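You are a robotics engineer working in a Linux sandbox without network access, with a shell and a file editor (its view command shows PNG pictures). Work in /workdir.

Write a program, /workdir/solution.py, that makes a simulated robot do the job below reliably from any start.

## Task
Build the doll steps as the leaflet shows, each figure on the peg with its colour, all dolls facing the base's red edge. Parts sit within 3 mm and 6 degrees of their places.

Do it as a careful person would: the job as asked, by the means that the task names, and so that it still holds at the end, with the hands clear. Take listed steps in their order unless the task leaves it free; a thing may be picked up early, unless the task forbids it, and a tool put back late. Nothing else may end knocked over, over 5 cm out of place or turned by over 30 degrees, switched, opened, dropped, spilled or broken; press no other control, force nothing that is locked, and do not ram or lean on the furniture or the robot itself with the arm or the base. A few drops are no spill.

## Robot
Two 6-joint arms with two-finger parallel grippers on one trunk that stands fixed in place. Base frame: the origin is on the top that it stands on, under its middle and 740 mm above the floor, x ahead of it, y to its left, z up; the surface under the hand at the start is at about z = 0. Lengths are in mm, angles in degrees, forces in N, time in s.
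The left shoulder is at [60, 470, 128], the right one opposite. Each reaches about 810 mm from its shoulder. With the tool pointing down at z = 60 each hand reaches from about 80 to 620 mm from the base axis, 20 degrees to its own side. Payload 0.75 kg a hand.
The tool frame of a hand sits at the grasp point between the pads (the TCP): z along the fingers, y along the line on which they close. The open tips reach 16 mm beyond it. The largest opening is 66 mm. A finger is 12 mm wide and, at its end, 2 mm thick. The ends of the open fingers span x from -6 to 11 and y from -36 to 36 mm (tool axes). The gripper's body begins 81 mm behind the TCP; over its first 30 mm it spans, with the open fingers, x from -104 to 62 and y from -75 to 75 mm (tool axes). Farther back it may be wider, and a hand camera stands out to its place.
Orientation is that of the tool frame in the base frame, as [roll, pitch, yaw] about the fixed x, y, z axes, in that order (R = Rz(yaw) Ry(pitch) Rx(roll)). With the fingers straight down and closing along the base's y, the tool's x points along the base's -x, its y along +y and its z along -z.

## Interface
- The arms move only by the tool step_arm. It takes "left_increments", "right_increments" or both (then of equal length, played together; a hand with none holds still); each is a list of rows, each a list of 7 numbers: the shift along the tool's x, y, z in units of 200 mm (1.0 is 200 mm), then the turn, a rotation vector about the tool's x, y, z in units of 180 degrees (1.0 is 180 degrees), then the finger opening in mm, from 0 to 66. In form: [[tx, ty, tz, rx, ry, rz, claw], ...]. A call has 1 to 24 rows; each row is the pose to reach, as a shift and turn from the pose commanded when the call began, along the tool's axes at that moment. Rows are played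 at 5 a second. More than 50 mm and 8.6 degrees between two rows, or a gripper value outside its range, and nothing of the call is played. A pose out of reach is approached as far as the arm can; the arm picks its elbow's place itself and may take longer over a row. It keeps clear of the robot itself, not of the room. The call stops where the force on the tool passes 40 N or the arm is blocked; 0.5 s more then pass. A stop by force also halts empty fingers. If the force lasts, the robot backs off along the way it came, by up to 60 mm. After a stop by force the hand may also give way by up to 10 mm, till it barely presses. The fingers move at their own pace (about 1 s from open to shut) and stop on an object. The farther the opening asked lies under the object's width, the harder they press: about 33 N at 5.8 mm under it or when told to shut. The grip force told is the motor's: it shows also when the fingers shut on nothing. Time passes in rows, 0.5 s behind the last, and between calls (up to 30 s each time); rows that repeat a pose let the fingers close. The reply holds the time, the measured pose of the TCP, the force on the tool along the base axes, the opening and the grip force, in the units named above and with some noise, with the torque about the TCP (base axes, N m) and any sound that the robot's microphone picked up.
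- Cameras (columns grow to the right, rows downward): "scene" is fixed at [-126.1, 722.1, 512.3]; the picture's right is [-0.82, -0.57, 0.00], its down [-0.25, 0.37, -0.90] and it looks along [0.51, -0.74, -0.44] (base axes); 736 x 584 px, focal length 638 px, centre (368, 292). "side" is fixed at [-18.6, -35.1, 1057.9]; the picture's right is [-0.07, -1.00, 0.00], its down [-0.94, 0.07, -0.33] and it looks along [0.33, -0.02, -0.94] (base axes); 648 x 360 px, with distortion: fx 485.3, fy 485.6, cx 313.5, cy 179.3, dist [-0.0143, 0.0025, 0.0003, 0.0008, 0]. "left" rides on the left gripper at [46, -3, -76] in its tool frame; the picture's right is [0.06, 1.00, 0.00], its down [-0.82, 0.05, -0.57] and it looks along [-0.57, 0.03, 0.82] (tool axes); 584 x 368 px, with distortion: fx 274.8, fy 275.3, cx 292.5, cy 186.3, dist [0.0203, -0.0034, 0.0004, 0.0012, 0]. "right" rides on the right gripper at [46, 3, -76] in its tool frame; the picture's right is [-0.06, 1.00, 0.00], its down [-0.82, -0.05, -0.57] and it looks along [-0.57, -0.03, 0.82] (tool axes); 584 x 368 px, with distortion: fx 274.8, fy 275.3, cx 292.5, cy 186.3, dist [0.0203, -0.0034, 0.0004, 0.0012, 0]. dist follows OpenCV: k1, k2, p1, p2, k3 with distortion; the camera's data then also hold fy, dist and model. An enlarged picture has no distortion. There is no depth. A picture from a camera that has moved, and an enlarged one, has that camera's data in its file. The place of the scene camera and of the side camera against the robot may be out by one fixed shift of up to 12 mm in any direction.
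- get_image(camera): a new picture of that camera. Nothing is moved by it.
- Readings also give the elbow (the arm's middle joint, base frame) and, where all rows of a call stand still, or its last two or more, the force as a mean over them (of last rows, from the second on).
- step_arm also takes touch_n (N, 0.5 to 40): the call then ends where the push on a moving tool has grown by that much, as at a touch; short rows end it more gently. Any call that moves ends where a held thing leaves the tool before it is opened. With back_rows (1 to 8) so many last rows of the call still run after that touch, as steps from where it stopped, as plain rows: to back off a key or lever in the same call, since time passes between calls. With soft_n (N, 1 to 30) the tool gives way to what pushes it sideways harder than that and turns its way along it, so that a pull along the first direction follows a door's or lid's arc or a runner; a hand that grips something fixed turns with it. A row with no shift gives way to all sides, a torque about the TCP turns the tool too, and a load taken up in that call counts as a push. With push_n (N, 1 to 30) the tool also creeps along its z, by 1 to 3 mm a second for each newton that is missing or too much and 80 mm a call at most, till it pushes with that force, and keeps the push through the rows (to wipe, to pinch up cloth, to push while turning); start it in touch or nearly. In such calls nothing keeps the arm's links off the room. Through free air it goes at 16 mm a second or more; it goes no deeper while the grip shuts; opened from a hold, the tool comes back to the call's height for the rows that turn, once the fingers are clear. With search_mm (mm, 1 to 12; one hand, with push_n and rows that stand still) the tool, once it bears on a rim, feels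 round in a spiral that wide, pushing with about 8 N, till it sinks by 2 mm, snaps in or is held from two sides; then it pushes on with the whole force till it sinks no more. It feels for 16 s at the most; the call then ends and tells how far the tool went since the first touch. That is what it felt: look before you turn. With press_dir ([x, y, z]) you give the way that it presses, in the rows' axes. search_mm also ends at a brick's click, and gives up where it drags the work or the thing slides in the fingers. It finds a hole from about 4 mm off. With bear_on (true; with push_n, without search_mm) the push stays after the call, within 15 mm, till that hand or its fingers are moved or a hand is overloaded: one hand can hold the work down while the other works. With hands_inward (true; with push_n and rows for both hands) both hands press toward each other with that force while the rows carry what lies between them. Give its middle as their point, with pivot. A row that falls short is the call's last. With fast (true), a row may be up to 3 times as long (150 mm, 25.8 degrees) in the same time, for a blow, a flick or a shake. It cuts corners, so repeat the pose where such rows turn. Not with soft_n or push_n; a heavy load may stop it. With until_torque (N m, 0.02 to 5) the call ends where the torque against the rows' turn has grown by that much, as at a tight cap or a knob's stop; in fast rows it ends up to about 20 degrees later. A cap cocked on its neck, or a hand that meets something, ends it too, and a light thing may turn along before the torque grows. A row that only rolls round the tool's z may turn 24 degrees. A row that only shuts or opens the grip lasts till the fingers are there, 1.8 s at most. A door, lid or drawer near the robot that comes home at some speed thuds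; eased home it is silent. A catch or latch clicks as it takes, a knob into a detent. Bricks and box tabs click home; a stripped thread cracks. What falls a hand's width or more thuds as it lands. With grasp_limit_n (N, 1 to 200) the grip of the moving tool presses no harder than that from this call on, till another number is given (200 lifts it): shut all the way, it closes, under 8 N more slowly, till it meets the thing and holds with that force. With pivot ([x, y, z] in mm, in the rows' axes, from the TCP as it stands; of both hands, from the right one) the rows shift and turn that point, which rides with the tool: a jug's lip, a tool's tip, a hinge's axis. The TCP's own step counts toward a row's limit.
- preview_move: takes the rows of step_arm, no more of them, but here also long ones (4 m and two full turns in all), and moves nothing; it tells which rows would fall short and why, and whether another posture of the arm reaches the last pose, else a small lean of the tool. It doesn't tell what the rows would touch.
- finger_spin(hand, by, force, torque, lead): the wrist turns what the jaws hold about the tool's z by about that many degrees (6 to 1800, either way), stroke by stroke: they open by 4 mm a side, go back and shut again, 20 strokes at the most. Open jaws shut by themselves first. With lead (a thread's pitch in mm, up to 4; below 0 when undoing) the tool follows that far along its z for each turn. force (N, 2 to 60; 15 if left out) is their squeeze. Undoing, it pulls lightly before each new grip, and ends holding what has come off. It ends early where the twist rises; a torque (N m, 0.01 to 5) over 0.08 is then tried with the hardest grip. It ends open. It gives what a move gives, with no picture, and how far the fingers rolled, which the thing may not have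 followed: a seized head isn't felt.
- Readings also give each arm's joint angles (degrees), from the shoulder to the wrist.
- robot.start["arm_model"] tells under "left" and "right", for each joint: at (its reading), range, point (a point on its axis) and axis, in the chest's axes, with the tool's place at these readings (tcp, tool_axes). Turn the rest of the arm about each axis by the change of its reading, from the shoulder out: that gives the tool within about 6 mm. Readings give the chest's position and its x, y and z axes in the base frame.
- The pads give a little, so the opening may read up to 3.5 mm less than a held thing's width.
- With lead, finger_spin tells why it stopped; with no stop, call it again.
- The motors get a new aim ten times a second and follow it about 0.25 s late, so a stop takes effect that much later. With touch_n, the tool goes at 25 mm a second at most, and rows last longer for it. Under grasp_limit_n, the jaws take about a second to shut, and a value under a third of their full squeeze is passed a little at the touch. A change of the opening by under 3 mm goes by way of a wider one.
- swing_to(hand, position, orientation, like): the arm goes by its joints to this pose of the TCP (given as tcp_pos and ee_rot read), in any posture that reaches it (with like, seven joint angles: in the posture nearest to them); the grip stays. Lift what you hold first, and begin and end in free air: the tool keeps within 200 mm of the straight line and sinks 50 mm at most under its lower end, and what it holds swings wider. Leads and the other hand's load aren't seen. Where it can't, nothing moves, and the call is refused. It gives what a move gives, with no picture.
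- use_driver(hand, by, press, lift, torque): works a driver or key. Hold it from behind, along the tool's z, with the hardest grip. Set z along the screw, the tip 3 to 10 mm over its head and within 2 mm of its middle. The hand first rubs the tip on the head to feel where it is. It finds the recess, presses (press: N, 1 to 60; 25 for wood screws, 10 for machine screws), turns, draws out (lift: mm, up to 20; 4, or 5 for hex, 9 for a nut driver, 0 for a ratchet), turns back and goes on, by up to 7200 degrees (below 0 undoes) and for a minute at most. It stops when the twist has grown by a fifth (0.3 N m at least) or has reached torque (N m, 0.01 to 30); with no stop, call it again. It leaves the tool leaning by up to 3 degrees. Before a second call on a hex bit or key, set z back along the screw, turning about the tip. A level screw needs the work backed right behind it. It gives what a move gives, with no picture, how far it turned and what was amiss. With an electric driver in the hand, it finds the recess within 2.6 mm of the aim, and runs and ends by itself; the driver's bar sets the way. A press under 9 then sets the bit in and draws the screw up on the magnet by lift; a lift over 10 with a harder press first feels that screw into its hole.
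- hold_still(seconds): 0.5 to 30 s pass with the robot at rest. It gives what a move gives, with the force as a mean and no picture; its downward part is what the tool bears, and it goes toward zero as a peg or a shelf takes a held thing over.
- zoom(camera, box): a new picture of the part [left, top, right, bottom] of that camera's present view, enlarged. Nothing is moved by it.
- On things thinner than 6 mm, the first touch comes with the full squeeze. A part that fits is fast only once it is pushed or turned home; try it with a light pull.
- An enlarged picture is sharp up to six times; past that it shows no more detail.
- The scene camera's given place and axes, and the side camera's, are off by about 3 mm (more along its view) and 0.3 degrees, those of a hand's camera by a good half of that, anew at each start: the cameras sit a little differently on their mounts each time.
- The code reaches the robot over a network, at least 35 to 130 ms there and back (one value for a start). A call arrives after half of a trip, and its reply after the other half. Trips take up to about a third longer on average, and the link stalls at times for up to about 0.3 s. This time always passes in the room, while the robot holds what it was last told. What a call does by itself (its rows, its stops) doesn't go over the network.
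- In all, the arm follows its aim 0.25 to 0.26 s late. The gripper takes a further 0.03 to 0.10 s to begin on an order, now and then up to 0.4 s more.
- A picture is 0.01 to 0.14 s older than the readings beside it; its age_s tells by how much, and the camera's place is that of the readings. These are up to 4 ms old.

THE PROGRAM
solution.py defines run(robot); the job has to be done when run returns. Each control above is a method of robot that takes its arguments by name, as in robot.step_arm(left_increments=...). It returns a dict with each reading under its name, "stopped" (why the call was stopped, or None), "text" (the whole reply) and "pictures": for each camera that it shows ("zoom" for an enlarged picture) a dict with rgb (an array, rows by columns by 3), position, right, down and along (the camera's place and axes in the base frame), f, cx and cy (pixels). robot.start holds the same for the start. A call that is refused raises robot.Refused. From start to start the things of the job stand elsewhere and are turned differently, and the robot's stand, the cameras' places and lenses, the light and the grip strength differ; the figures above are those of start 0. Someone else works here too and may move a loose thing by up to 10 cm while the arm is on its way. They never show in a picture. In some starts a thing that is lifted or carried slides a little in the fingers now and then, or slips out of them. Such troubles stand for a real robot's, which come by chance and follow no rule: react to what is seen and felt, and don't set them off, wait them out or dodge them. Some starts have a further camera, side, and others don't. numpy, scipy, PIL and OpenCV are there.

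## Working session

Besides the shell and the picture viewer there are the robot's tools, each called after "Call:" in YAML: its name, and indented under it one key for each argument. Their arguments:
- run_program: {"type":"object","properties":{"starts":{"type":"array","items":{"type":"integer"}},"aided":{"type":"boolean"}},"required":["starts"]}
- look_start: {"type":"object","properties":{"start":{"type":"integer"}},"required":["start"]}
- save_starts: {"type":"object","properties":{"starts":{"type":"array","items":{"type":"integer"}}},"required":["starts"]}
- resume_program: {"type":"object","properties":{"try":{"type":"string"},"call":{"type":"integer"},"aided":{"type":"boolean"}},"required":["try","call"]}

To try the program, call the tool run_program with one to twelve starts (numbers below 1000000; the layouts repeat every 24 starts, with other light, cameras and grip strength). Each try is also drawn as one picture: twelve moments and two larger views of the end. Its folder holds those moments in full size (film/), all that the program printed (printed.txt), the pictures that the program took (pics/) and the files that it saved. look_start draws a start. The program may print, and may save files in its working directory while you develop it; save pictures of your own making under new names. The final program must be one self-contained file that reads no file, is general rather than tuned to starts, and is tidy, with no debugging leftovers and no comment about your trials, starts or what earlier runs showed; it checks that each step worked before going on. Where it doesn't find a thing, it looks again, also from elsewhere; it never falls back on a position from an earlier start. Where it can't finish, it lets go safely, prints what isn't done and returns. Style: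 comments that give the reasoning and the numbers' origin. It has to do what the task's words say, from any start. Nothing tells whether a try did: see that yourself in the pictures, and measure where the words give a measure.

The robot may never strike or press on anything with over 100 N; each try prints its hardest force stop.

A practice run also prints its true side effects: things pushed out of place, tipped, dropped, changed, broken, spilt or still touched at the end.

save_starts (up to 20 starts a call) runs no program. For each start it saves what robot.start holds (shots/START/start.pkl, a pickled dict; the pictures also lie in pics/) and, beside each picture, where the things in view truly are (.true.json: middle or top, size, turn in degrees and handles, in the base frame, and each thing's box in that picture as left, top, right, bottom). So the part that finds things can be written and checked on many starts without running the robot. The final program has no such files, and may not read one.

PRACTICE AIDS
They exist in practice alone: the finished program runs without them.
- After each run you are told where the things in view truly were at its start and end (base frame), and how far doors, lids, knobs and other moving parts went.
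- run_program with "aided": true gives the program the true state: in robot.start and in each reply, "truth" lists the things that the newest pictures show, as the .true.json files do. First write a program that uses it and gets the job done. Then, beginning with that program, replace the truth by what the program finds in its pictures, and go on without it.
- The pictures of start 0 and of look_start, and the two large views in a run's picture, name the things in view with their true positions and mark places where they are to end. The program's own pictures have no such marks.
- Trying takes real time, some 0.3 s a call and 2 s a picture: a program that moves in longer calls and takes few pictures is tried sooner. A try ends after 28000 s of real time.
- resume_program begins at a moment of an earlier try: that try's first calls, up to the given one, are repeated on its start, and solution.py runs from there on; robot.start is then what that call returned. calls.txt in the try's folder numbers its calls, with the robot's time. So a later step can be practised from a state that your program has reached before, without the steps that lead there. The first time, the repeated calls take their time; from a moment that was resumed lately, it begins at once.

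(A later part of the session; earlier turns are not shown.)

```bash
cd /workdir; cat src/d_sight.py src/e_parts.py src/f_eyes.py
```

```text
from b_shape import *


class View:
    """One picture. mount is the camera's pose on the hand, a Body, that carries it."""

    def __init__(self, picture, hand, mount):
        self.rgb = np.asarray(picture["rgb"], np.float32)
        self.f, self.c = picture["f"], np.array([picture["cx"], picture["cy"]]) - 0.5
        self.size = np.array(self.rgb.shape[1::-1])
        self.hand, self.mount = hand, mount
        self.free, self.gain = np.ones(self.rgb.shape[:2], bool), np.ones(3)

    def brighten(self, gain):
        self.rgb, self.gain = self.rgb * gain, self.gain * gain

    @property
    def camera(self):
        return self.hand.T @ self.mount

    def hide(self, points):
        """Leaves the outline of these points (camera frame) out of every search."""
        outline = np.clip(self.project(points), -5000, 5000)
        mask = self.free.astype(np.uint8)
        cv2.fillConvexPoly(mask, cv2.convexHull(np.rint(outline).astype(np.int32)), 0)
        self.free = mask > 0

    def project(self, X):
        """Points in the camera's frame to pixels."""
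        return self.f * X[..., :2] / np.maximum(X[..., 2:], 1e-6) + self.c

    def rays(self, pixels):
        xy = (pixels - self.c) / self.f
        return unit(np.concatenate([xy, np.ones_like(xy[..., :1])], -1))

    def usable(self, pixels):
        at = np.rint(np.clip(pixels, 0, self.size - 1)).astype(int)
        return np.all((pixels > 1) & (pixels < self.size - 2), -1) & self.free[at[..., 1], at[..., 0]]

    def sample(self, pixels):
        return cv2.remap(self.rgb, pixels.astype(np.float32), None, cv2.INTER_LINEAR,
                         borderMode=cv2.BORDER_REPLICATE)


def chroma(rgb):
    """Colour without brightness: red against green, and yellow against blue."""
    r, g, b = rgb[..., 0], rgb[..., 1], rgb[..., 2]
    return np.stack([r - g, (r + g - 2 * b) / 1.732], -1) / (np.maximum(np.maximum(r, g), b) + 20)[..., None]


COLOURS = np.zeros((20, 3)) + 128
COLOURS[WOOD:] = [(180, 122, 85), (232, 182, 116), (150, 150, 150), (180, 40, 33), (42, 108, 58), (245, 192, 28),
                  (210, 92, 20), (225, 218, 215), (236, 106, 166), (43, 72, 172), (100, 50, 148), (50, 43, 41),
                  (188, 202, 226), (230, 180, 140), (150, 95, 55), (200, 155, 90), *[(50, 43, 41)] * 3]
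TINT = chroma(COLOURS)


def likeness(view, rgb, paint, floor, width):
    """From floor to 1, whether a colour can be that paint. Gloss pales a paint but keeps its hue."""
    # A channel at the top of the camera's range may truly be as bright as the paint would have it.
    clipped = rgb > 245 * view.gain
    light = np.where(clipped, 10, rgb / COLOURS[paint]).min(1, keepdims=True)
    seen, tint = chroma(np.maximum(rgb, clipped * light * COLOURS[paint])), TINT[paint]
    strength = np.clip(np.sum(seen * tint, -1) / (np.sum(tint * tint, -1) + 1e-9), 0.6, 1.2)
    miss = np.sum((seen - strength[..., None] * tint) ** 2, -1)
    return np.where((paint == NOTHING) | (paint >= HEAD), 0.8, floor + (1 - floor) * np.exp(-miss / (2 * width ** 2)))


def visible_edges(view, body, scene, spacing):
    """The body's edge points that should show in the view, about spacing pixels apart.

    Gives the points (body frame), their pixels, the edge's normal in the picture, and the
    paints behind and ahead along that normal.
    """
    camera = view.camera
    to_camera = inv(camera) @ body.T
    points, along = body.shape.edges(inv(to_camera)[:3, 3])
    X = apply(to_camera, points)
    pixels = view.project(X)
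    run = view.project(X + 0.1 * along @ to_camera[:3, :3].T) - pixels
    # The golden ratio thins the points evenly, however long an edge looks.
    keep = (np.arange(len(X)) * 0.618034 % 1 < np.linalg.norm(run, axis=1) * 10 / spacing)
    low, high = body.shape.vague
    keep &= (X[:, 2] > 15) & view.usable(pixels) & ((points[:, 2] <= low) | (points[:, 2] >= high))
    points, pixels, depth = points[keep], pixels[keep], np.linalg.norm(X[keep], axis=1)
    normal = unit(run[keep][:, ::-1] * [1, -1])
    # Four rays across the edge: it has to be in front, part two different surfaces, and
    # have no other edge within two pixels that would blur into it.
    across = pixels + np.array([-1.4, -0.3, 0.3, 1.4])[:, None, None] * normal
    t, paint, face = cast(scene, camera[:3, 3], view.rays(across.reshape(-1, 2)) @ camera[:3, :3].T)
    t, paint, face = np.minimum(t, 1e4).reshape(4, -1), paint.reshape(4, -1), face.reshape(4, -1, 3)

    def alike(a, b, step):
        smooth = (np.sum(face[a] * face[b], 1) > 0.75) & (abs(t[a] - t[b]) < step * depth / view.f)
        return (paint[a] == paint[b]) & (smooth | (paint[a] == NOTHING))

    good = abs(np.minimum(t[1], t[2]) - depth) < 0.5 + 4 * depth / view.f
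    good &= ~alike(1, 2, 8) & alike(0, 1, 20) & alike(2, 3, 20)
    return points[good], pixels[good], normal[good], paint[1, good], paint[2, good]


def edge_peaks(view, shape, pixels, normal, behind, ahead, reach):
    """For each edge point, the weight of a real edge at each half pixel along its normal."""
    offsets = np.arange(-2 * reach - 12, 2 * reach + 13) / 2
    line = pixels[:, None] + offsets[:, None] * normal[:, None]
    sideways = (normal[:, ::-1] * [1, -1])[:, None]
    # The mean of five parallel lines quiets the grain of the felt and of the camera.
    rgb = sum(view.sample(line + k * sideways) for k in (-2.4, -1.2, 0, 1.2, 2.4)) / 5
    change = np.linalg.norm(rgb[:, 12:-8] - rgb[:, 8:-12], axis=2)
    top = (change[:, 1:-1] > change[:, :-2]) & (change[:, 1:-1] >= change[:, 2:])
    i, j = np.nonzero(top & view.usable(line[:, 11:-11]))
    j = j + 1
    low, mid, high = change[i, j - 1], change[i, j], change[i, j + 1]
    where = j + 0.5 * (low - high) / (low - 2 * mid + high)

    def beside(steps):
        return rgb[i, np.clip(j + 10 + steps, 0, len(offsets) - 1)]

    contrast = mid / (np.linalg.norm(beside(-4) + beside(4), axis=1) / 2 + 40)
    weight = contrast ** 3 / (contrast ** 3 + 0.15 ** 3)
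    # At its very outline a glossy thing mirrors the room, so its paint may show only farther in.
    # The round figures also take on the colours of what they stand on.
    leeway = (0.1, 0.13) if shape.boxes else (0.25, 0.2)
    for sign, paint in ((-1, behind[i]), (1, ahead[i])):
        near, far = (likeness(view, beside(steps * sign), paint, *leeway) for steps in (4, 12))
        weight *= np.maximum(near, 0.8 * far)
    # Where a line crosses many edges, finding one of them says little.
    weight /= np.maximum(np.bincount(i, weight, len(pixels)) / (1 + reach / 15), 1)[i]
    table = np.zeros((2,) + change.shape)
    table[0, i, j], table[1, i, j] = weight, weight * (where / 2 - reach - 1)
    return table


def best_match(table, J, start, sigma, tries, rng):
    """The change of the unknowns (in units of their spread) that lays the edges on the peaks.

    J gives each edge point's shift in pixels per unit. From several random guesses, each
    point is drawn to the peaks near it, with "near" narrowing from round to round.
    """
    count, width = table.shape[1:]
    rows, reach = np.arange(count), (width - 1) / 4
    x = np.vstack([np.zeros(len(start)), rng.normal(size=(tries - 1, len(start))) - start])
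    outer = (J[:, :, None] * J[:, None, :]).reshape(count, -1)
    for blur in sigma:
        mass, moment = gaussian_filter1d(table, 2 * blur, axis=2, mode="constant") * (5 * blur)
        # Neighbouring points share their errors (light, blur), so each counts for less.
        trust = 1 / (4 * blur * blur)
        for _ in range(3):
            moved = x @ J.T
            at = np.clip(np.rint(2 * (moved + reach)).astype(int), 0, width - 1)
            near = mass[rows, at] * (abs(moved) < reach + 1)
            weight = trust * near / (near + 0.15)
            target = moment[rows, at] / (mass[rows, at] + 1e-9)
            H = (weight @ outer).reshape(-1, len(start), len(start)) + np.eye(len(start))
            x = np.linalg.solve(H, ((weight * target) @ J - start)[..., None])[..., 0]
        score = np.log1p(near / 0.15).sum(1) - np.sum((x + start) ** 2, 1)
        order = np.argsort(-score)[:max(6, len(x) // 2)]
        x, H, near = x[order], H[order], near[order]
    return x[0], H[0], near[0]


class Fit:
    """How well the pictures bore the model out: for each body, seen is the number of its edge
    points that should show and support the share of them found."""

    def __init__(self, tracked, owner, near, state, root, covariance):
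        self.seen = {b: int(np.sum(owner == k)) for k, b in enumerate(tracked)}
        self.support = {b: np.sum(near[owner == k] > 0.15) / max(self.seen[b], 1) for k, b in enumerate(tracked)}
        self.found = np.sum(near > 0.15) / (len(near) + 10)
        self.score = np.log1p(near / 0.15).sum() - state @ state
        self.change = (root @ state).reshape(-1, 6)
        self.covariance = root @ covariance @ root.T

    def shows(self, body, share, points=20):
        return self.seen.get(body, 0) >= points and self.support[body] >= share


def fit(views, free, tracked, scene, wide=True):
    """Moves the free bodies, and all that rides on them, till the tracked ones' edges match.

    free gives each body's doubt(); the hands that carry the cameras may be among them.
    The scene holds whatever can hide an edge.
    """
    rng = np.random.default_rng(0)
    start = [b.local for b in free]
    root = block_diag(*free.values())
    root = root[:, root.any(0)]
    state = np.zeros(root.shape[1])
    for stage in range(0 if wide else 1, 4):
        found, rows, owner = [], [], []
        for view in views:
            camera = view.camera
            for k, body in enumerate(tracked):
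                if not in_sight(view, body):
                    continue
                points, pixels, normal, *paints = visible_edges(view, body, scene, 6 if stage else 9)
                if not len(points):
                    continue
                X = apply(inv(camera) @ body.T, points)
                pull = np.c_[normal, -np.sum(normal * X[:, :2], 1) / X[:, 2]] * view.f / X[:, 2:]
                J = np.zeros((len(X), len(root)))
                for n, node in enumerate(free):
                    sign = body.rides_on(node) - view.hand.rides_on(node)
                    if sign:
                        to_node = inv(node.T) @ camera
                        g = pull @ to_node[:3, :3].T
                        J[:, 6 * n:6 * n + 6] = sign * np.c_[g, np.cross(apply(to_node, X), g)]
                found.append((view, body.shape, pixels, normal, *paints))
                rows.append(J @ root)
                owner += [k] * len(X)
        near, H = np.zeros(0), np.eye(len(state))
        if not found:
            break
        J = np.vstack(rows)
        doubt = np.percentile(np.linalg.norm(J, axis=1), 85)
        reach = int(np.clip(2.5 * doubt, 5, 70)) if stage == 0 else (int(np.clip(doubt, 5, 9)), 4, 3)[stage - 1]
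        table = np.concatenate([edge_peaks(*f, reach) for f in found], 1)
        blurs = [b for b in (12, 7, 4, 2.4, 1.4, 0.8) if b <= max(reach / 3, 0.8)]
        step, H, near = best_match(table, J, state, blurs, (48, 1, 1, 1)[stage], rng)
        state += step
        for body, local, change in zip(free, start, (root @ state).reshape(-1, 6)):
            body.local = local @ small(change)
    return Fit(tracked, np.array(owner, int), near, state, root, np.linalg.inv(H))


def in_sight(view, body):
    X = apply(inv(view.camera) @ body.T, body.shape.centre)
    margin = body.shape.radius * 1.6
    return np.all((X[:2] > -view.c / view.f * X[2] - margin)
                  & (X[:2] < (view.size - view.c) / view.f * X[2] + margin))
from d_sight import *

# --------------------------------------------------------------------------------------
# The kit, as measured in enlarged pictures. Each part's frame has its origin in the middle
# of its underside, x to the right as one faces the steps, y to the back and z up.
# --------------------------------------------------------------------------------------
TRAY_TOP, BASE_TOP, GROOVE_FLOOR, SIDE_X = 18.0, 20.0, 12.0, 112.0
STEP_TOPS, STEP_YS, TREAD_TOP, PEG_Y, ARCH_Y = (35.0, 71.0, 107.0), (-54.0, 0.0, 54.0), 8.0, -6.0, 16.5
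# A doll's head is a ball, with hair beyond HAIRLINE from the nose, and spots (azimuth, height, radius).
HEAD_Z, HEAD_RADIUS, HAIRLINE = 50.0, 9.6, 68.5 * DEG
SPOTS = ((-23.3, 50.9, 1.15), (23.3, 50.9, 1.15), (0, 53.9, 0.8), (0, 46.1, 1.1))
TREADS = {"green tread": (GREEN, {YELLOW: -84, BLUE: -28, PINK: 28, WHITE: 84}),
          "yellow tread": (YELLOW, {PURPLE: -66, GREEN: 0, ORANGE: 66}),
          "red tread": (RED, {RED: -66, GREY: 0, BLACK: 66})}

FIGURES = {"blue": BLUE, "purple": PURPLE, "pink": PINK, "orange": ORANGE, "yellow": YELLOW, "grey": GREY,
           "green": GREEN, "white": WHITE, "red": RED, "black": BLACK}
# Where the tray's racks hold the parts, in the tray's frame.
RACKS = {"first side": (185, 92, 18), "second side": (240, 92, 18), "green tread": (-295, 66, 27),
         "yellow tread": (-295, -102, 27), "red tread": (-295, -18, 27), "arch": (-295, 145.3, 29)}


def tray_shape():
    s = Shape().box(WOOD, (-429, 429), (-142, 178.5), (0, TRAY_TOP - 0.5))
    s.box(FELT, (-423.7, 423.7), (-136.7, 173.2), (TRAY_TOP - 1, TRAY_TOP))
    for k in (-1, 1):
        for x in (185, 240):
            s.box(WOOD, (x + 5 * k, x + 13 * k), (42, 142), (TRAY_TOP, TRAY_TOP + 9))
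        for y in (66, -18, -102):
            s.box(WOOD, (-295 + 66 * k, -295 + 74 * k), (y - 21, y + 19), (TRAY_TOP, TRAY_TOP + 9))
        s.box(WOOD, (-295 + 100 * k, -295 + 124 * k), (133.3, 157.3), (TRAY_TOP, TRAY_TOP + 11))
    return s.done()


def base_shape():
    s = Shape().box(RED, (-128, 128), (-93, -82.7), (0, BASE_TOP))
    s.box(WOOD, (-128, 128), (-82.7, -81.6), (0, BASE_TOP)).box(WOOD, (-128, 128), (81.6, 93), (0, BASE_TOP))
    s.box(WOOD, (-107, 107), (-81.6, 81.6), (0, BASE_TOP))
    for k in (-1, 1):
        s.box(WOOD, (107 * k, 117 * k), (-81.6, 81.6), (0, GROOVE_FLOOR))
        s.box(WOOD, (117 * k, 128 * k), (-81.6, 81.6), (0, BASE_TOP))
    return s.done()


def side_shape():
    s = Shape()
    for y, top in zip(STEP_YS, STEP_TOPS):
        s.box(PALE, (-4.5, 4.5), (y - 27, y + 27), (0, top))
        s.lathe(0, y + PEG_Y, [(top, 3, PALE), (top + 9, 3, PALE), (top + 12, 1.7, PALE)])
    return s.done()


def tread_shape(paint, discs):
    top = TREAD_TOP
    s = Shape().box(paint, (-124, 124), (-26, 26), (0, top))
    for colour, x in discs.items():
        s.disc(WHITE, x, PEG_Y, top, top + 0.02, 19.5).disc(colour, x, PEG_Y, top + 0.02, top + 0.04, 18)
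        s.lathe(x, PEG_Y, [(top, 4, PEG), (top + 5.5, 4, PEG), (top + 8, 2.8, PEG)])
    for x in (-SIDE_X, SIDE_X):
        for y in (PEG_Y, ARCH_Y) if paint == RED else (PEG_Y,):
            s.disc(HOLE, x, y, top, top + 0.02, 3.5)
    return s.done()


def doll_shape(paint):
    hem = {YELLOW: RED, WHITE: RED, ORANGE: GREEN, PINK: GREEN}.get(paint, YELLOW)
    body = [(0, 14.6, paint), (1.5, 15, hem), (5.5, 15, paint), (10, 14.9, paint), (15, 13.9, paint),
            (20, 12.7, paint), (28, 9, paint), (30, 8.7, paint), (35, 10.3, paint), (40, 9, paint)]
    head = [(HEAD_Z + 9.8 * np.sin(a), 9.8 * np.cos(a), HEAD) for a in np.array([-62, -40, -14, 14, 42, 66, 88]) * DEG]
    if paint in (RED, BLACK):
        head[4:] = [(56.3, 7.4, YELLOW), (59, 7.9, YELLOW), (69, 0.9, YELLOW)]
    # The arms, which the model lacks, hide the outline from the waist to the shoulders.
    return Shape().lathe(0, 0, body + head).done(vague=(25, 41))


def pot_shape():
    # The collar of leaves is lobed, so its outline says nothing, and the belly and the coconut show through.
    return Shape().lathe(0, 0, [
        (0, 12, GREY), (6, 14.6, GREY), (12, 16.7, RED), (16.1, 17, GREY), (19, 16.4, GREY), (26, 12.4, LEAF),
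        (29.5, 8, LEAF), (33.5, 11.7, LEAF), (33.5, 9.5, LEAF), (40, 12, LEAF), (46, 13, LEAF),
        (46, 9.4, BROWN), (51, 7.9, BROWN), (60, 1.1, BROWN)]).done(vague=(27, 49))


def arch_line(angle):
    """The middle of the arch's band, which is half an ellipse."""
    return np.array([SIDE_X * np.cos(angle), 0, 29.5 + 64 * np.sin(angle)])


def arch_shape():
    s = Shape()
    for x in (-SIDE_X, SIDE_X):
        s.box(ORANGE, (x - 10.5, x + 10.5), (-6.5, 6.5), (0, 10))
        s.box(ORANGE, (x - 9, x + 9), (-4, 4), (10, 29.5))
        s.lathe(x, 0, [(-7, 2, PALE), (-5, 3, PALE), (0, 3, PALE)])
    line = [arch_line(a) for a in np.linspace(0, np.pi, 25)]
    for p, q in zip(line, line[1:]):
        half = np.linalg.norm(q - p) / 2 + 0.3
        s.box(ORANGE, (-9, 9), (-4, 4), (-half, half), pose(rot_y(np.arctan2(*(q - p)[::2])), (p + q) / 2))
    return s.done()


def leaflet_shape():
    return Shape().box(WHITE, (-215, 215), (0, 1), (0, 305)).done()


def slab_shape(xs, ys, top):
    return Shape().box(WOOD, xs, ys, (0, top)).done()


def room_shape():
    """The table, the wall behind it, the camera pole and the arms' own feet, in the base frame."""
    s = Shape().box(WOOD, (-100, 900), (-660, 660), (-40, 0)).box(WHITE, (715, 900), (-900, 900), (0, 1000))
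    s.disc(BLACK, 0, 0, 0, 1000, 55)
    for y in (-470, 470):
        s.disc(BLACK, 60, y, 0, 16, 105).disc(BLACK, 60, y, 16, 170, 58)
    return s.done()
from e_parts import *
from c_arm import *

WHOLE = (0, 0, 584, 368)
# Corners of a finger and of its carriage, 1 mm too large; y counts from the pad.
FINGER_HULLS = ([(11, -0.8, 17), (-5, -0.8, 17), (-15, -0.8, -55), (22, -0.8, -66), (11, 3.5, 17), (31, 22, -48)],
                [(31.5, 6, -47.5), (31.5, 36, -47.5), (22, 6, -66), (22, 50, -66)])
# Three stretches of a fingertip's outline as the hand's camera sees it: its back, its end and its pad.
FINGERTIP = np.vstack([np.linspace(a, b, 10) for a, b in (
    ((8.7, 2.4, 14.7), (12.8, 7.9, -2.7)), ((7.4, 0, 16), (-0.6, 0, 16)), ((-1.7, 0, 14.6), (-6.2, 0, -11.2)))])


def camera_pose(picture):
    u, _, v = np.linalg.svd(np.array([picture["right"], picture["down"], picture["along"]]).T)
    return pose(u @ v, picture["position"])


class Eyes:
    """The two hand cameras, and what their pictures have told about the arms' errors.

    The readings are up to 6 degrees off, but mostly by fixed amounts per joint. A Kalman
    filter learns these, with the tray's place, from every picture that shows the tray.
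    """

    def __init__(self, robot, arms, tray):
        self.robot, self.arms, self.tray = robot, arms, tray
        self.mount = {a: inv(a.reading) @ camera_pose(robot.start["pictures"][a.name]) for a in arms}
        self.gain = {a: np.ones(3, np.float32) for a in arms}
        self.state = np.zeros(51)
        self.doubt = np.diag(np.r_[ARM_SPREAD, ARM_SPREAD, 30, 30, 4 * DEG] ** 2)

    def seat_camera(self, arm, views):
        """Finds the camera's true place on the hand, up to 3 mm from the given one, by the open fingertips.

        The fingers are what stays dark in all views.
        """
        outline = FINGERTIP + [0, arm.width / 2, 0]
        outline = np.vstack([outline, outline * [1, -1, 1]])

        def pixels(offset):
            return views[0].project(apply(inv(shift(*offset) @ self.mount[arm]), outline))

        light = np.max([view.rgb for view in views], (0, 3)).clip(0, 150).astype(np.uint8)
        (left, top), (right, bottom) = np.rint([pixels(np.zeros(3)).min(0) - 25, pixels(np.zeros(3)).max(0) + 25]).astype(int)
        lit = light > cv2.threshold(light[top:bottom, left:right], 0, 255, cv2.THRESH_OTSU)[0]
        distance = gaussian_filter(distance_transform_edt(lit) - distance_transform_edt(~lit), 1)
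        found = least_squares(lambda offset: map_coordinates(distance, pixels(offset).T[::-1], order=1), np.zeros(3),
                              loss="soft_l1", bounds=(-5, 5))
        TRACE("camera", arm.name, found.x, float(np.median(abs(found.fun))))
        # With a dark thing behind a finger in every view the outline doesn't fit; then the given place stays.
        if np.median(abs(found.fun)) < 1:
            self.mount[arm] = shift(*found.x) @ self.mount[arm]
            for view in views:
                view.mount = self.mount[arm]

    def snap(self, arm, around=None):
        """A picture of the whole view or of the part round some points; zoom undoes the lens."""
        box = np.array(WHOLE, float)
        if around is not None:
            X = apply(inv(arm.hand.T @ self.mount[arm]), around)
            pixels = np.clip(278 * X[:, :2] / np.maximum(X[:, 2:], 1) + box[2:] / 2, 0, box[2:])
            # Pictures are sharp up to six times; more than four adds little but lag to the fit.
            half = box[2:] / 2 * np.clip(max(np.ptp(pixels, axis=0) / box[2:]), 0.25, 1)
            middle = np.clip((pixels.min(0) + pixels.max(0)) / 2, half, box[2:] - half)
            box = np.clip(np.r_[middle - half, middle + half], 0, np.tile(box[2:], 2))
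        return self.view(arm, self.robot.zoom(camera=arm.name, box=box.tolist())["pictures"]["zoom"], arm.width)

    def view(self, arm, picture, width, mind_other=True):
        view = View(picture, arm.hand, small(arm.errors[6:12]) @ self.mount[arm])
        view.arm, view.q = arm, arm.q
        view.brighten(self.gain[arm])
        # The hand's own fingers and their carriages, and the other arm, hide things.
        for k, corners in product((-1, 1), FINGER_HULLS):
            view.hide(apply(inv(view.mount), [(x, k * (width / 2 + y), z) for x, y, z in corners]))
        other = self.arms[arm is self.arms[0]]
        balls = other.balls(other.q, other.width)
        mask = view.free.astype(np.uint8)
        for X, radius in zip(apply(inv(view.camera), balls[:, :3]), balls[:, 3] + 3):
            if mind_other and X[2] > radius and np.linalg.norm(X[:2]) < 1.5 * X[2] + 2 * radius:
                cv2.circle(mask, np.rint(view.project(X)).astype(int).tolist(),
                           int(view.f * radius * np.linalg.norm(X) / X[2] ** 2), 0, -1)
        view.free = mask > 0
        return view

    def predict(self, view, state):
        """For that state, the hand's pose that puts the camera right against the tray."""
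        errors = state[:24] if view.arm is self.arms[0] else state[24:48]
        camera = view.arm.true(view.q, errors) @ small(errors[6:12]) @ self.mount[view.arm]
        moved = flat(*(state[48:50] - self.state[48:50]), 0, state[50] - self.state[50])
        return self.tray.T @ inv(moved) @ inv(self.tray.T) @ camera @ inv(view.mount)

    def prior(self, view):
        """The hand's expected pose, how it depends on the state, and its covariance."""
        tool = self.predict(view, self.state)
        J = np.zeros((6, 51))
        first = 24 * self.arms.index(view.arm)
        for i in [*range(first, first + 24), 48, 49, 50]:
            J[:, i] = six(inv(tool) @ self.predict(view, self.state + 1e-5 * np.eye(51)[i])) / 1e-5
        # What the model leaves unexplained is about 1 mm and a quarter degree.
        doubt = J @ self.doubt @ J.T
        return tool, J, doubt + np.diag(spread(1.0, 0.25) ** 2 + 0.01 * np.diag(doubt))

    def learn(self, view, covariance):
        """Takes the fitted pose of the view's hand, with its covariance, into the filter."""
        tool, J, doubt = self.prior(view)
        gain = self.doubt @ J.T @ np.linalg.inv(doubt)
        step = gain @ six(inv(tool) @ view.hand.T)
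        self.doubt = self.doubt + gain @ (covariance - doubt) @ gain.T
        self.state = self.state + step
        self.arms[0].errors, self.arms[1].errors = self.state[:24], self.state[24:48]
        before, self.tray.local = self.tray.T, self.tray.T @ flat(step[48], step[49], 0, step[50])
        view.hand.local = self.tray.T @ inv(before) @ view.hand.T

    def locate(self, views, free, tracked, scene, wide=True, learn=True):
        """fit() with the hands free as well. Poses that the pictures don't bear out stay as they were."""
        hands = {v.hand: v for v in views}
        roots = {hand: np.linalg.cholesky(self.prior(v)[2]) for hand, v in hands.items()}
        before = {b: b.local for b in [*hands, *free]}
        result = fit(views, {**roots, **free}, tracked, scene, wide)
        for body, local in before.items():
            parts = [b for b in tracked if b.rides_on(body) or body in hands]
            if sum(result.seen[b] * (result.support[b] - 0.35) for b in parts) < 3:
                body.local = local
        if learn and len(hands) == 1 and result.found > 0.5 and result.shows(self.tray, 0.4, 30):
            self.learn(views[0], result.covariance[:6, :6])
        for arm in self.arms:
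            if arm.hand in hands:
                arm.rest = inv(arm.true(arm.q, arm.errors)) @ arm.hand.T
            else:
                arm.hand.local = arm.tool(arm.q)
        return result
```

```bash
cd /workdir; cat src/g_bench.py src/i_hands.py
```

```text
from f_find import *


class NoWay(Trouble):
    """A move could not be planned; nothing has moved."""


def down(p, heading=0.0, tilt=0.0):
    """A tool pose with the fingers tilted from straight down toward the heading (degrees).

    The camera is then on the near side, beneath the hand, and looks the same way.
    """
    return pose(rot_z(heading * DEG) @ rot_y(np.pi - tilt * DEG), p)


class Bench:
    """What stands where, and the moves that keep clear of it."""

    def __init__(self, robot):
        self.arms = self.left, self.right = Arm(robot, "left"), Arm(robot, "right")
        self.room, self.tray = Body("room", room_shape(), np.eye(4)), Body("tray", tray_shape(), np.eye(4))
        self.eyes = Eyes(robot, self.arms, self.tray)
        # Things can be seen and hit; a fog is only a space in which something unseen may stand.
        self.things, self.fog = [], []
        self.rng = np.random.default_rng(0)

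    def other(self, arm):
        return self.arms[arm is self.left]

    def balls(self, arm, q, width):
        balls = arm.balls(q, width)
        if arm.held:
            load = arm.held.shape.balls
            balls = np.vstack([balls, np.c_[apply(arm.tool(q) @ arm.held.local, load[:, :3]), load[:, 3]]])
        return balls

    def room_for(self, balls, ignore=()):
        """Each ball's distance from the nearest thing that stands about, up to 40 mm."""
        points, radius = balls[..., :3].reshape(-1, 3), balls[..., 3].ravel()
        least = np.full(len(points), 40.0)
        for body in [self.room, *self.things, *self.fog]:
            if body not in ignore:
                p = apply(inv(body.T), points)
                beyond = np.maximum(body.shape.lo - p, p - body.shape.hi).max(1)
                i = np.flatnonzero(beyond - radius < least)
                if len(i):
                    least[i] = np.minimum(least[i], body.shape.distance(p[i]) - radius[i])
        return least.reshape(balls.shape[:-1])

    def apart(self, arm, balls):
        """Each ball's distance from the other arm, less 15 mm for both arms' errors and the robot's guard."""
        other = self.other(arm)
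        theirs = other.balls(other.q, other.width)
        nearest = (cdist(balls[..., :3].reshape(-1, 3), theirs[:, :3]) - theirs[:, 3]).min(1)
        return nearest.reshape(balls.shape[:-1]) - balls[..., 3] - 15

    def clearance(self, arm, path, width):
        """For each set of readings, how far the arm and its load keep from everything else."""
        balls = np.array([self.balls(arm, q, width) for q in path])
        room = np.minimum(self.room_for(balls, [arm.held]), self.apart(arm, balls)).min(1)
        return np.minimum(room, [arm.leeway(q, width) for q in path])

    def reach(self, arm, poses, width, ignore=()):
        """The empty hand's least clearance over these poses; far below zero if one is out of reach.

        Only the fingertips are placed to a millimetre, so all else counts as 3 mm thicker.
        """
        path = []
        for T in poses:
            path.append(arm.solve(T, spare=3))
            if path[-1] is None or np.max(abs(path[-1] - path[0])) > 60 * DEG:
                return -100.0
        balls = np.array([arm.balls(q, width) for q in path])
        room = np.min(self.room_for(balls, ignore) - 3 * (balls[..., 3] > 3))
        return min(room, *(arm.leeway(q, width) for q in path))

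    def route(self, arm, goal, width):
        """Readings to pass on the way to the goal: straight, over the top, or by a random detour."""
        ends = np.array([arm.q, goal])
        at_ends = self.clearance(arm, ends, width)
        if at_ends[1] < 0:
            raise NoWay(f"no room for the {arm.name} arm")

        def steps(change):
            """A change of the joints, in steps that move the hand by 12 mm at the most."""
            return np.linalg.norm(change * [1, 1, 0.8, 0.4, 0.4, 0.25], axis=-1) / (1.2 * DEG)

        def clear(stops, margin):
            path = np.vstack([np.linspace(a, b, int(steps(b - a)) + 2)[1:] for a, b in zip(stops, stops[1:])])
            # Near an end that is itself tight, less room will do.
            need = np.minimum(margin, np.min(at_ends - 2 + margin / 12 * steps(path[:, None] - ends), 1))
            return all(np.all(self.clearance(arm, path[k::6], width) >= need[k::6])
                       for k in (3, 0, 5, 1, 4, 2) if k < len(path))

        def above(q, height):
            for back in (0, 0.5, 1):
                T = arm.tool(q)
                inward = unit(arm.shoulder - T[:3, 3]) * [1, 1, 0] * back * height
                raised = arm.solve(shift(*inward) @ shift(0, 0, height) @ T)
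                if raised is not None and np.max(abs(raised - q)) < 70 * DEG:
                    return raised
            return q

        def detour(margin):
            """Grows a tree of free moves from each end, mostly upward, till the two can be joined."""
            trees = [[ends[0]]], [[goal]]
            for k in range(160):
                aim = ends[0] + self.rng.uniform() * (goal - ends[0])
                aim = np.clip(aim + self.rng.normal([0, -20, 5, 0, 0, 0], [20, 20, 25, 30, 25, 50]) * DEG, LOWEST, HIGHEST)
                way = min(trees[k % 2], key=lambda w: steps(w[-1] - aim))
                way = [*way, way[-1] + (aim - way[-1]) * min(1, self.rng.uniform(5, 25) / steps(aim - way[-1]))]
                if clear(way[-2:], margin):
                    trees[k % 2].append(way)
                    back = min(trees[1 - k % 2], key=lambda w: steps(w[-1] - way[-1]))
                    if clear([way[-1], back[-1]], margin):
                        return (way + back[::-1])[::-1 if k % 2 else 1]
            return None

        for margin in (22, 11):
            for heights in ((0, 0), (40, 40), (100, 30), (30, 100), (110, 110), (190, 60), (60, 190), (190, 190)):
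                stops = [ends[0], *(above(q, h) for q, h in zip(ends, heights) if h), goal]
                if clear(stops, margin):
                    return stops[1:]
            stops = detour(margin)
            if stops:
                for k in range(len(stops) - 2, 0, -1):
                    if clear([stops[k - 1], stops[k + 1]], margin):
                        del stops[k]
                TRACE("detour", arm.name, margin, len(stops))
                return stops[1:]
        raise NoWay(f"no clear way for the {arm.name} arm")

    def park(self, arm, pushy=True):
        self.travel(arm, down((270, arm.shoulder[1] * 0.92, 270)), OPEN, pushy)

    def make_room(self, arm, T):
        """Sends the other arm away if it is near where this one is going to work."""
        q = arm.solve(T)
        if q is not None and not self.other(arm).held and self.apart(arm, self.balls(arm, q, OPEN)).min() < 15:
            self.park(self.other(arm))

    def travel(self, arm, T, grip=None, pushy=True):
        """A free move to the tool pose T; if pushy, the other arm makes way when it has to."""
        arm.rest = np.eye(4)
        goal = arm.solve(T)
        if goal is None:
            raise NoWay(f"out of the {arm.name} arm's reach")
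        width, other = arm.width if grip is None else max(arm.width, grip), self.other(arm)
        try:
            stops = self.route(arm, goal, width)
        except NoWay:
            if not pushy or other.held:
                raise
            self.park(other, False)
            stops = self.route(arm, goal, width)
        path = []
        for a, b in zip([arm.q, *stops], stops):
            fine = np.linspace(a, b, 13)
            poses = [arm.links(q)[2] for q in fine]
            rows = np.cumsum([0] + [max(np.divide(gap(A, B), (38, 7))) + 1e-9 for A, B in zip(poses, poses[1:])])
            # Short rows at both ends of a leg ease the hand off and in, and keep corners tight.
            n = int(rows[-1] + 2)
            share = np.cumsum(np.minimum(np.minimum(np.arange(n), np.arange(n)[::-1]) + 0.4, 1))
            path += [a + (b - a) * s for s in np.interp(share / share[-1] * rows[-1], rows, np.linspace(0, 1, 13))]
        arm.follow([*path, goal], grip)

    def line(self, arm, *goals, step=12.0, grip=None, within=None):
        """Straight moves through these tool poses, step mm a row; in free air, to within so many mm."""
        poses = []
        for A, B in zip([arm.hand.T, *goals], goals):
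            n = int(max(np.divide(gap(A, B), (step, step / 4)))) + 1
            poses += [between(A, B, (k + 1) / n) for k in range(n)]
        path = [arm.solve(T) for T in poses]
        if any(q is None for q in path) or np.max(abs(np.diff([arm.q, *path], axis=0))) > 25 * DEG:
            raise NoWay(f"out of the {arm.name} arm's reach")
        arm.follow([*path, path[-1]], grip)
        TRACE("line", arm.name, (arm.hand.T - goals[-1])[:3, 3], (arm.q - path[-1]) / DEG, arm.force)
        if within:
            self.settle(arm, goals[-1], np.zeros((1, 3)), within, within)

    def stiff(self, arm, goal, marks):
        """Readings that put the marks (tool frame) where the goal has them, with the wrist left still.

        The wrist sticks and slips by half a degree, 2 mm at the fingers, so fine moves are left to
        the three large joints. With two marks, the last joint sets the heading.
        """
        q = arm.solve(goal)
        if q is None:
            raise NoWay(f"out of the {arm.name} arm's reach")
        joints, middle = [0, 1, 2, 5][:2 + len(marks)], marks.mean(0)
        q = np.where(abs(q - arm.q) < 0.6 * DEG, arm.q, q)

        def miss(q):
            T = arm.tool(q)
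            return np.r_[apply(T, middle) - apply(goal, middle), yaw_of(T @ inv(goal))][:len(joints)]

        for _ in range(2):
            now = miss(q)
            J = np.array([miss(q + 1e-5 * np.eye(6)[j]) - now for j in joints]).T / 1e-5
            q[joints] -= np.linalg.solve(J, now)
        return q

    def settle(self, arm, goal, marks, across, up, hover=0.0):
        """Brings the marks to within across mm sideways and up mm in height of their places.

        With hover, the shoulder stays so many mm short, and turning it alone ends the way.
        """
        for attempt in range(10):
            q = self.stiff(arm, goal, marks)
            lever = np.linalg.norm((goal[:3, 3] - arm.shoulder)[:2])
            off = apply(arm.tool(np.r_[arm.q[0], q[1], arm.q[2:]]), marks) - apply(goal, marks)
            q[1] -= hover / lever
            high = (apply(arm.hand.T, marks) - apply(goal, marks))[:, 2].mean() - hover
            TRACE("settle", attempt, off[:, :2].ravel(), round(high, 1))
            # A stubborn joint is not worth more than a few tries, so the demand eases.
            ease = max(1, attempt / 4)
            if np.linalg.norm(off[:, :2], axis=1).max() < across * ease and abs(high) < up * ease:
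                break
            arm.nudge(q, np.r_[0.5 * across / lever, 0.6 * up / lever, min(across, up) / 500, 0.01, 0.01, across / 200])

    def face(self, arm, points, distances, tilts, prefer=None, ignore=()):
        """Moves the open hand to a near place from which its camera sees the most of these points.

        The fingers fill much of the picture, so the points are aimed at the band above the tips.
        prefer gives an extra cost for a heading (radians). Returns the heading chosen.
        """
        view = self.eyes.view(arm, {"rgb": np.zeros((372, 584, 3)), "f": 280.0, "cx": 293, "cy": 188}, OPEN, False)
        other = self.other(arm)
        theirs = other.balls(other.q, other.width)
        middle, options = points.mean(0), []
        for heading, tilt, distance in product(range(-180, 180, 15), tilts, distances):
            T = down(middle, heading, tilt) @ shift(*(distance * np.array([0.2, 0, -0.98]) - view.mount[:3, 3]))
            q = arm.solve(T, spare=4)
            room = -1 if q is None else self.clearance(arm, [q], OPEN)[0]
            if room < 18:
                continue
            camera = T @ view.mount
            eye = camera[:3, 3]
            rays, far = unit(points - eye), np.linalg.norm(points - eye, axis=1)
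            seen = view.usable(view.project(apply(inv(camera), points)))
            seen &= cast([b for b in self.things if b not in ignore], eye, rays)[0] > far - 8
            along = np.clip((theirs[:, :3] - eye) @ rays.T, 0, far)
            passing = np.linalg.norm(eye + along[..., None] * rays - theirs[:, None, :3], axis=2)
            seen &= np.all(passing > theirs[:, 3:] + 4, axis=0)
            cost = 8 * (1 - seen.mean()) + distance / 100 + 0.4 * np.max(abs(q - arm.q)) + max(30 - room, 0) / 20
            if seen.any():
                options.append((cost + (prefer(heading * DEG) if prefer else 0), T, heading, tilt, distance, seen.mean()))
        for _, T, heading, *why in sorted(options, key=lambda o: o[0])[:5]:
            TRACE("face", arm.name, heading, why)
            try:
                self.travel(arm, T, OPEN, False)
                return heading * DEG
            except NoWay:
                pass
        raise NoWay(f"no place for the {arm.name} arm to look from")
from g_bench import *

# A part goes depth mm down into its joint, once its marks are within across mm of their places.
# The other hand's camera sees that best when it looks along watch (degrees from the part's x).
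Joint = namedtuple("Joint", "depth marks across watch")
JOINTS = {"side": Joint(BASE_TOP - GROOVE_FLOOR, np.array([(0, -81, 0), (0, 81, 0)]), 0.5, None),
          "tread": Joint(12, np.array([(-SIDE_X, PEG_Y, 0), (SIDE_X, PEG_Y, 0)]), 0.7, 90),
          "arch": Joint(7, np.array([(-SIDE_X, 0, -7), (SIDE_X, 0, -7)]), 0.7, 90),
          "doll": Joint(8, np.zeros((1, 3)), 0.6, 0), "pot": Joint(8, np.zeros((1, 3)), 0.6, 0)}
# The hand comes in from, and goes back by, so many mm along its fingers.
BACK = shift(0, 0, -55)


class Part(Body):
    """A piece of the kit. kind is base, side, tread, arch, doll or pot."""

    def __init__(self, name, kind, shape):
        super().__init__(name, shape, np.eye(4))
        self.kind, self.seated, self.figure = kind, False, kind in ("doll", "pot")
        self.yaw_doubt, self.taken_from = np.pi * (kind == "doll"), None
        # The share of its edge points that a picture has to bear out; black hair hides some.
        self.share = 0.45 if self.figure else 0.6

    @property
    def upright(self):
        return self.T[2, 2] > np.cos(20 * DEG)

    @property
    def middle(self):
        return apply(self.T, self.shape.centre)

    def corners(self, margin=0.0):
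        return apply(self.T, list(product(*zip(self.shape.lo - margin, self.shape.hi + margin))))

    def spin(self, angle):
        self.local = self.local @ flat(0, 0, 0, angle)


class Hands(Bench):
    """Looking at, taking and setting down single parts."""

    def usual_doubt(self, part):
        if part.parent in (a.hand for a in self.arms):
            if part.kind == "base":
                return part.doubt(shift(*part.parent.T[:3, 3]), (2, 2, 1), (0.5, 0.5, 4))
            return part.doubt(part.parent.T, (1.5, 0.7, 1.5), (1.5, 2, 1))
        if part.seated and not part.figure:
            # The joints have half a millimetre of play, in which the upright parts can lean.
            return part.doubt(part.T, (0.3, 0.3, 0.2), (0.6 * (part.kind == "arch"), 0.6 * (part.kind == "side"), 0.1))
        if not part.upright:
            return part.level_doubt(2.5, 4, 1.5, 3)
        return part.level_doubt(2.5, 0) if part.figure else part.level_doubt(1.5, 0.7)

    def measure(self, views, doubts=None):
        """Fits the large parts in view, and those that have a doubt given (None for the usual one)."""
        parts = [b for b in self.things if isinstance(b, Part) and not b.figure]
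        free = {b: self.usual_doubt(b) for b in parts if any(in_sight(v, b) for v in views)}
        free.update({b: self.usual_doubt(b) if d is None else d for b, d in (doubts or {}).items()})
        result = self.eyes.locate(views, free, [self.tray, *free], self.things)
        TRACE("fit", views, result)
        return result

    def confirm(self, views, part, doubt=None):
        """Measures the part, which has to be about where it is thought to be."""
        held = any(part is a.held for a in self.arms)
        result = self.measure(views, {part: doubt})
        if not result.shows(part, part.share):
            # It may have slid in the fingers, mostly round the line on which they close, or been nudged.
            wide = part.doubt(part.parent.T, (5, 1, 5), (4, 12, 3)) if held else 3 * self.usual_doubt(part)
            self.measure(views, {part: wide})
            result = self.measure(views, {part: None})
        # A held part may show only edge-on; while the fingers have not shut, it is still between them.
        if not held and not result.shows(part, part.share):
            raise Trouble(f"the {part.name} is not where it was")
        return result

    def read_face(self, arm, doll):
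        """Measures a doll and its heading in an enlarged picture."""
        view = self.eyes.snap(arm, doll.corners(6))
        self.confirm([view], doll)
        if doll.kind == "doll":
            turn, doubt = facing(doll, view, [b for b in self.things if b is not doll])
            # A look at the back of the head does not replace a good one at the face that agrees with it.
            if doubt <= doll.yaw_doubt or abs(turn) > 2 * doubt + doll.yaw_doubt:
                doll.spin(turn)
                doll.yaw_doubt = doubt

    def pick(self, arm, part, grasp):
        """Grips the part, with a look from above it and another from between the fingers."""
        cameras = [a for a in self.arms if a is arm or a.held is part]
        arm.sync()
        self.make_room(arm, part.T @ grasp.T)
        self.travel(arm, part.T @ grasp.T @ BACK, grasp.opening)
        self.confirm([self.eyes.snap(a) for a in cameras], part)
        self.line(arm, part.T @ grasp.T @ shift(0, 0, -22), step=10, within=2.0)
        self.line(arm, part.T @ grasp.T, step=8)
        # Someone may have moved the part while the hand came down.
        self.confirm([self.eyes.snap(a) for a in cameras], part)
        self.settle(arm, part.T @ grasp.T, np.zeros((1, 3)), 1.2, 1.5)
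        TRACE("at grasp", six(inv(part.T @ grasp.T) @ arm.hand.T) / spread(1, 1))
        arm.play([arm.aim], 0)
        arm.play([arm.aim])
        TRACE("width", arm.width)
        if not -4.5 < arm.width - grasp.width < 4.5:
            raise Trouble(f"the fingers missed the {part.name}")
        # Shutting centres the part between the pads.
        aside = apply(inv(arm.hand.T) @ part.T, grasp.T[:3, 3])[1]
        part.put(shift(*-aside * arm.hand.T[:3, 1]) @ part.T, arm.hand)
        arm.held, arm.held_width, part.seated = part, arm.width, False

    def lift(self, arm):
        part = arm.held
        self.line(arm, shift(0, 0, 14) @ arm.hand.T, shift(0, 0, 35) @ arm.hand.T, step=6)
        self.confirm([self.eyes.snap(arm)], part, part.doubt(arm.hand.T, (2, 1, 2), (3, 3, 1)))
        if part.kind == "doll":
            part.yaw_doubt += 2 * DEG
            self.read_face(arm, part)

    def release(self, arm, parent):
        """Opens by 6 mm a side, which keeps the fingers off the neighbours, and backs off."""
        part, arm.held = arm.held, None
        part.put(part.T, parent)
        arm.play([arm.aim], arm.held_width + 12)
        self.line(arm, arm.hand.T @ shift(0, 0, -20), arm.hand.T @ BACK, step=10)

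    def set_down(self, arm, T):
        """Stands or lays the held part on open ground at the pose T."""
        part = arm.held
        self.make_room(arm, T @ inv(part.local))
        self.travel(arm, shift(0, 0, 30) @ T @ inv(part.local))
        self.confirm([self.eyes.snap(arm)], part)
        self.line(arm, shift(0, 0, 7) @ T @ inv(part.local), step=8, within=2.0)
        # The soft joints take up the last millimetre, so the part is down before it is let go.
        self.line(arm, shift(0, 0, -1) @ T @ inv(part.local), step=2.5)
        self.release(arm, self.tray)
        part.put(shift(*(part.T - T)[:2, 3]) @ T, self.tray)
        self.confirm([self.eyes.snap(arm)], part)

    def insert(self, arm, seat):
        """Lowers the held part into its joint, with both cameras on it. seat() is where it belongs."""
        part, watcher = arm.held, self.other(arm)
        depth, marks, across, watch = JOINTS[part.kind]

        def hand(height):
            return shift(0, 0, height) @ seat() @ inv(part.local)

        def height():
            return (apply(part.T, marks) - apply(seat(), marks))[:, 2].max()

        def sight():
            points = np.vstack([apply(seat(), marks), apply(part.T, marks)])
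            points = np.vstack([points + np.array(d) for d in product((-22, 22), (-22, 22), (-5, 25))])
            result = self.confirm([self.eyes.snap(arm), self.eyes.snap(watcher, points)], part)
            TRACE("err", part.name, six(inv(seat()) @ part.T) / spread(1, 1))
            if not result.shows(part, 0.35):
                raise Trouble(f"the {part.name} does not show as it should")
            if result.found < 0.45:
                raise Trouble(f"the place for the {part.name} has changed")

        # A tread comes down a little in front of its place, clear of the next step's riser.
        self.make_room(arm, hand(0))
        self.travel(arm, shift(*seat()[:3, 1] * (-8 if part.kind == "tread" else 0)) @ hand(depth + 25))
        rims = np.vstack([apply(seat(), marks) + [0, 0, depth + z] for z in (0, 10)])
        try:
            self.face(watcher, rims, (170, 210, 260, 320), (20, 35, 50, 62), ignore=[part],
                      prefer=None if watch is None else lambda h: abs(wrap(h - yaw_of(seat()) - watch * DEG)))
        except NoWay:
            print(f"The {part.name} goes in with one camera on it.")
        sight()
        for _ in range(4):
            if self.reach(arm, [hand(depth)], arm.width, [part]) < -2:
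                raise NoWay(f"the {part.name} sits too crooked in the fingers")
            self.line(arm, hand(depth + 14), hand(depth + 8), step=6)
            for _ in range(3):
                sight()
                before = arm.q
                self.settle(arm, hand(depth), apply(part.local, marks), across, 1.5, hover=6.5)
                if arm.q is before:
                    break
            # The shoulder alone takes the part past the rim; from there the joint guides it.
            lever = np.linalg.norm((arm.hand.T[:3, 3] - arm.shoulder)[:2])
            drop = (height() - depth + 3) / lever
            arm.follow([arm.q + np.eye(6)[1] * drop * share for share in (0.25, 0.5, 0.7, 0.85, 1)])
            TRACE("entered", six(inv(seat()) @ part.T) / spread(1, 1), arm.force)
            self.line(arm, hand(-1), step=2.5)
            sight()
            if height() < 0.5 * depth:
                return
            TRACE("BLOCKED")
            self.line(arm, shift(0, 0, 12) @ arm.hand.T, step=5)
        raise Trouble(f"the {part.name} does not go in")
```

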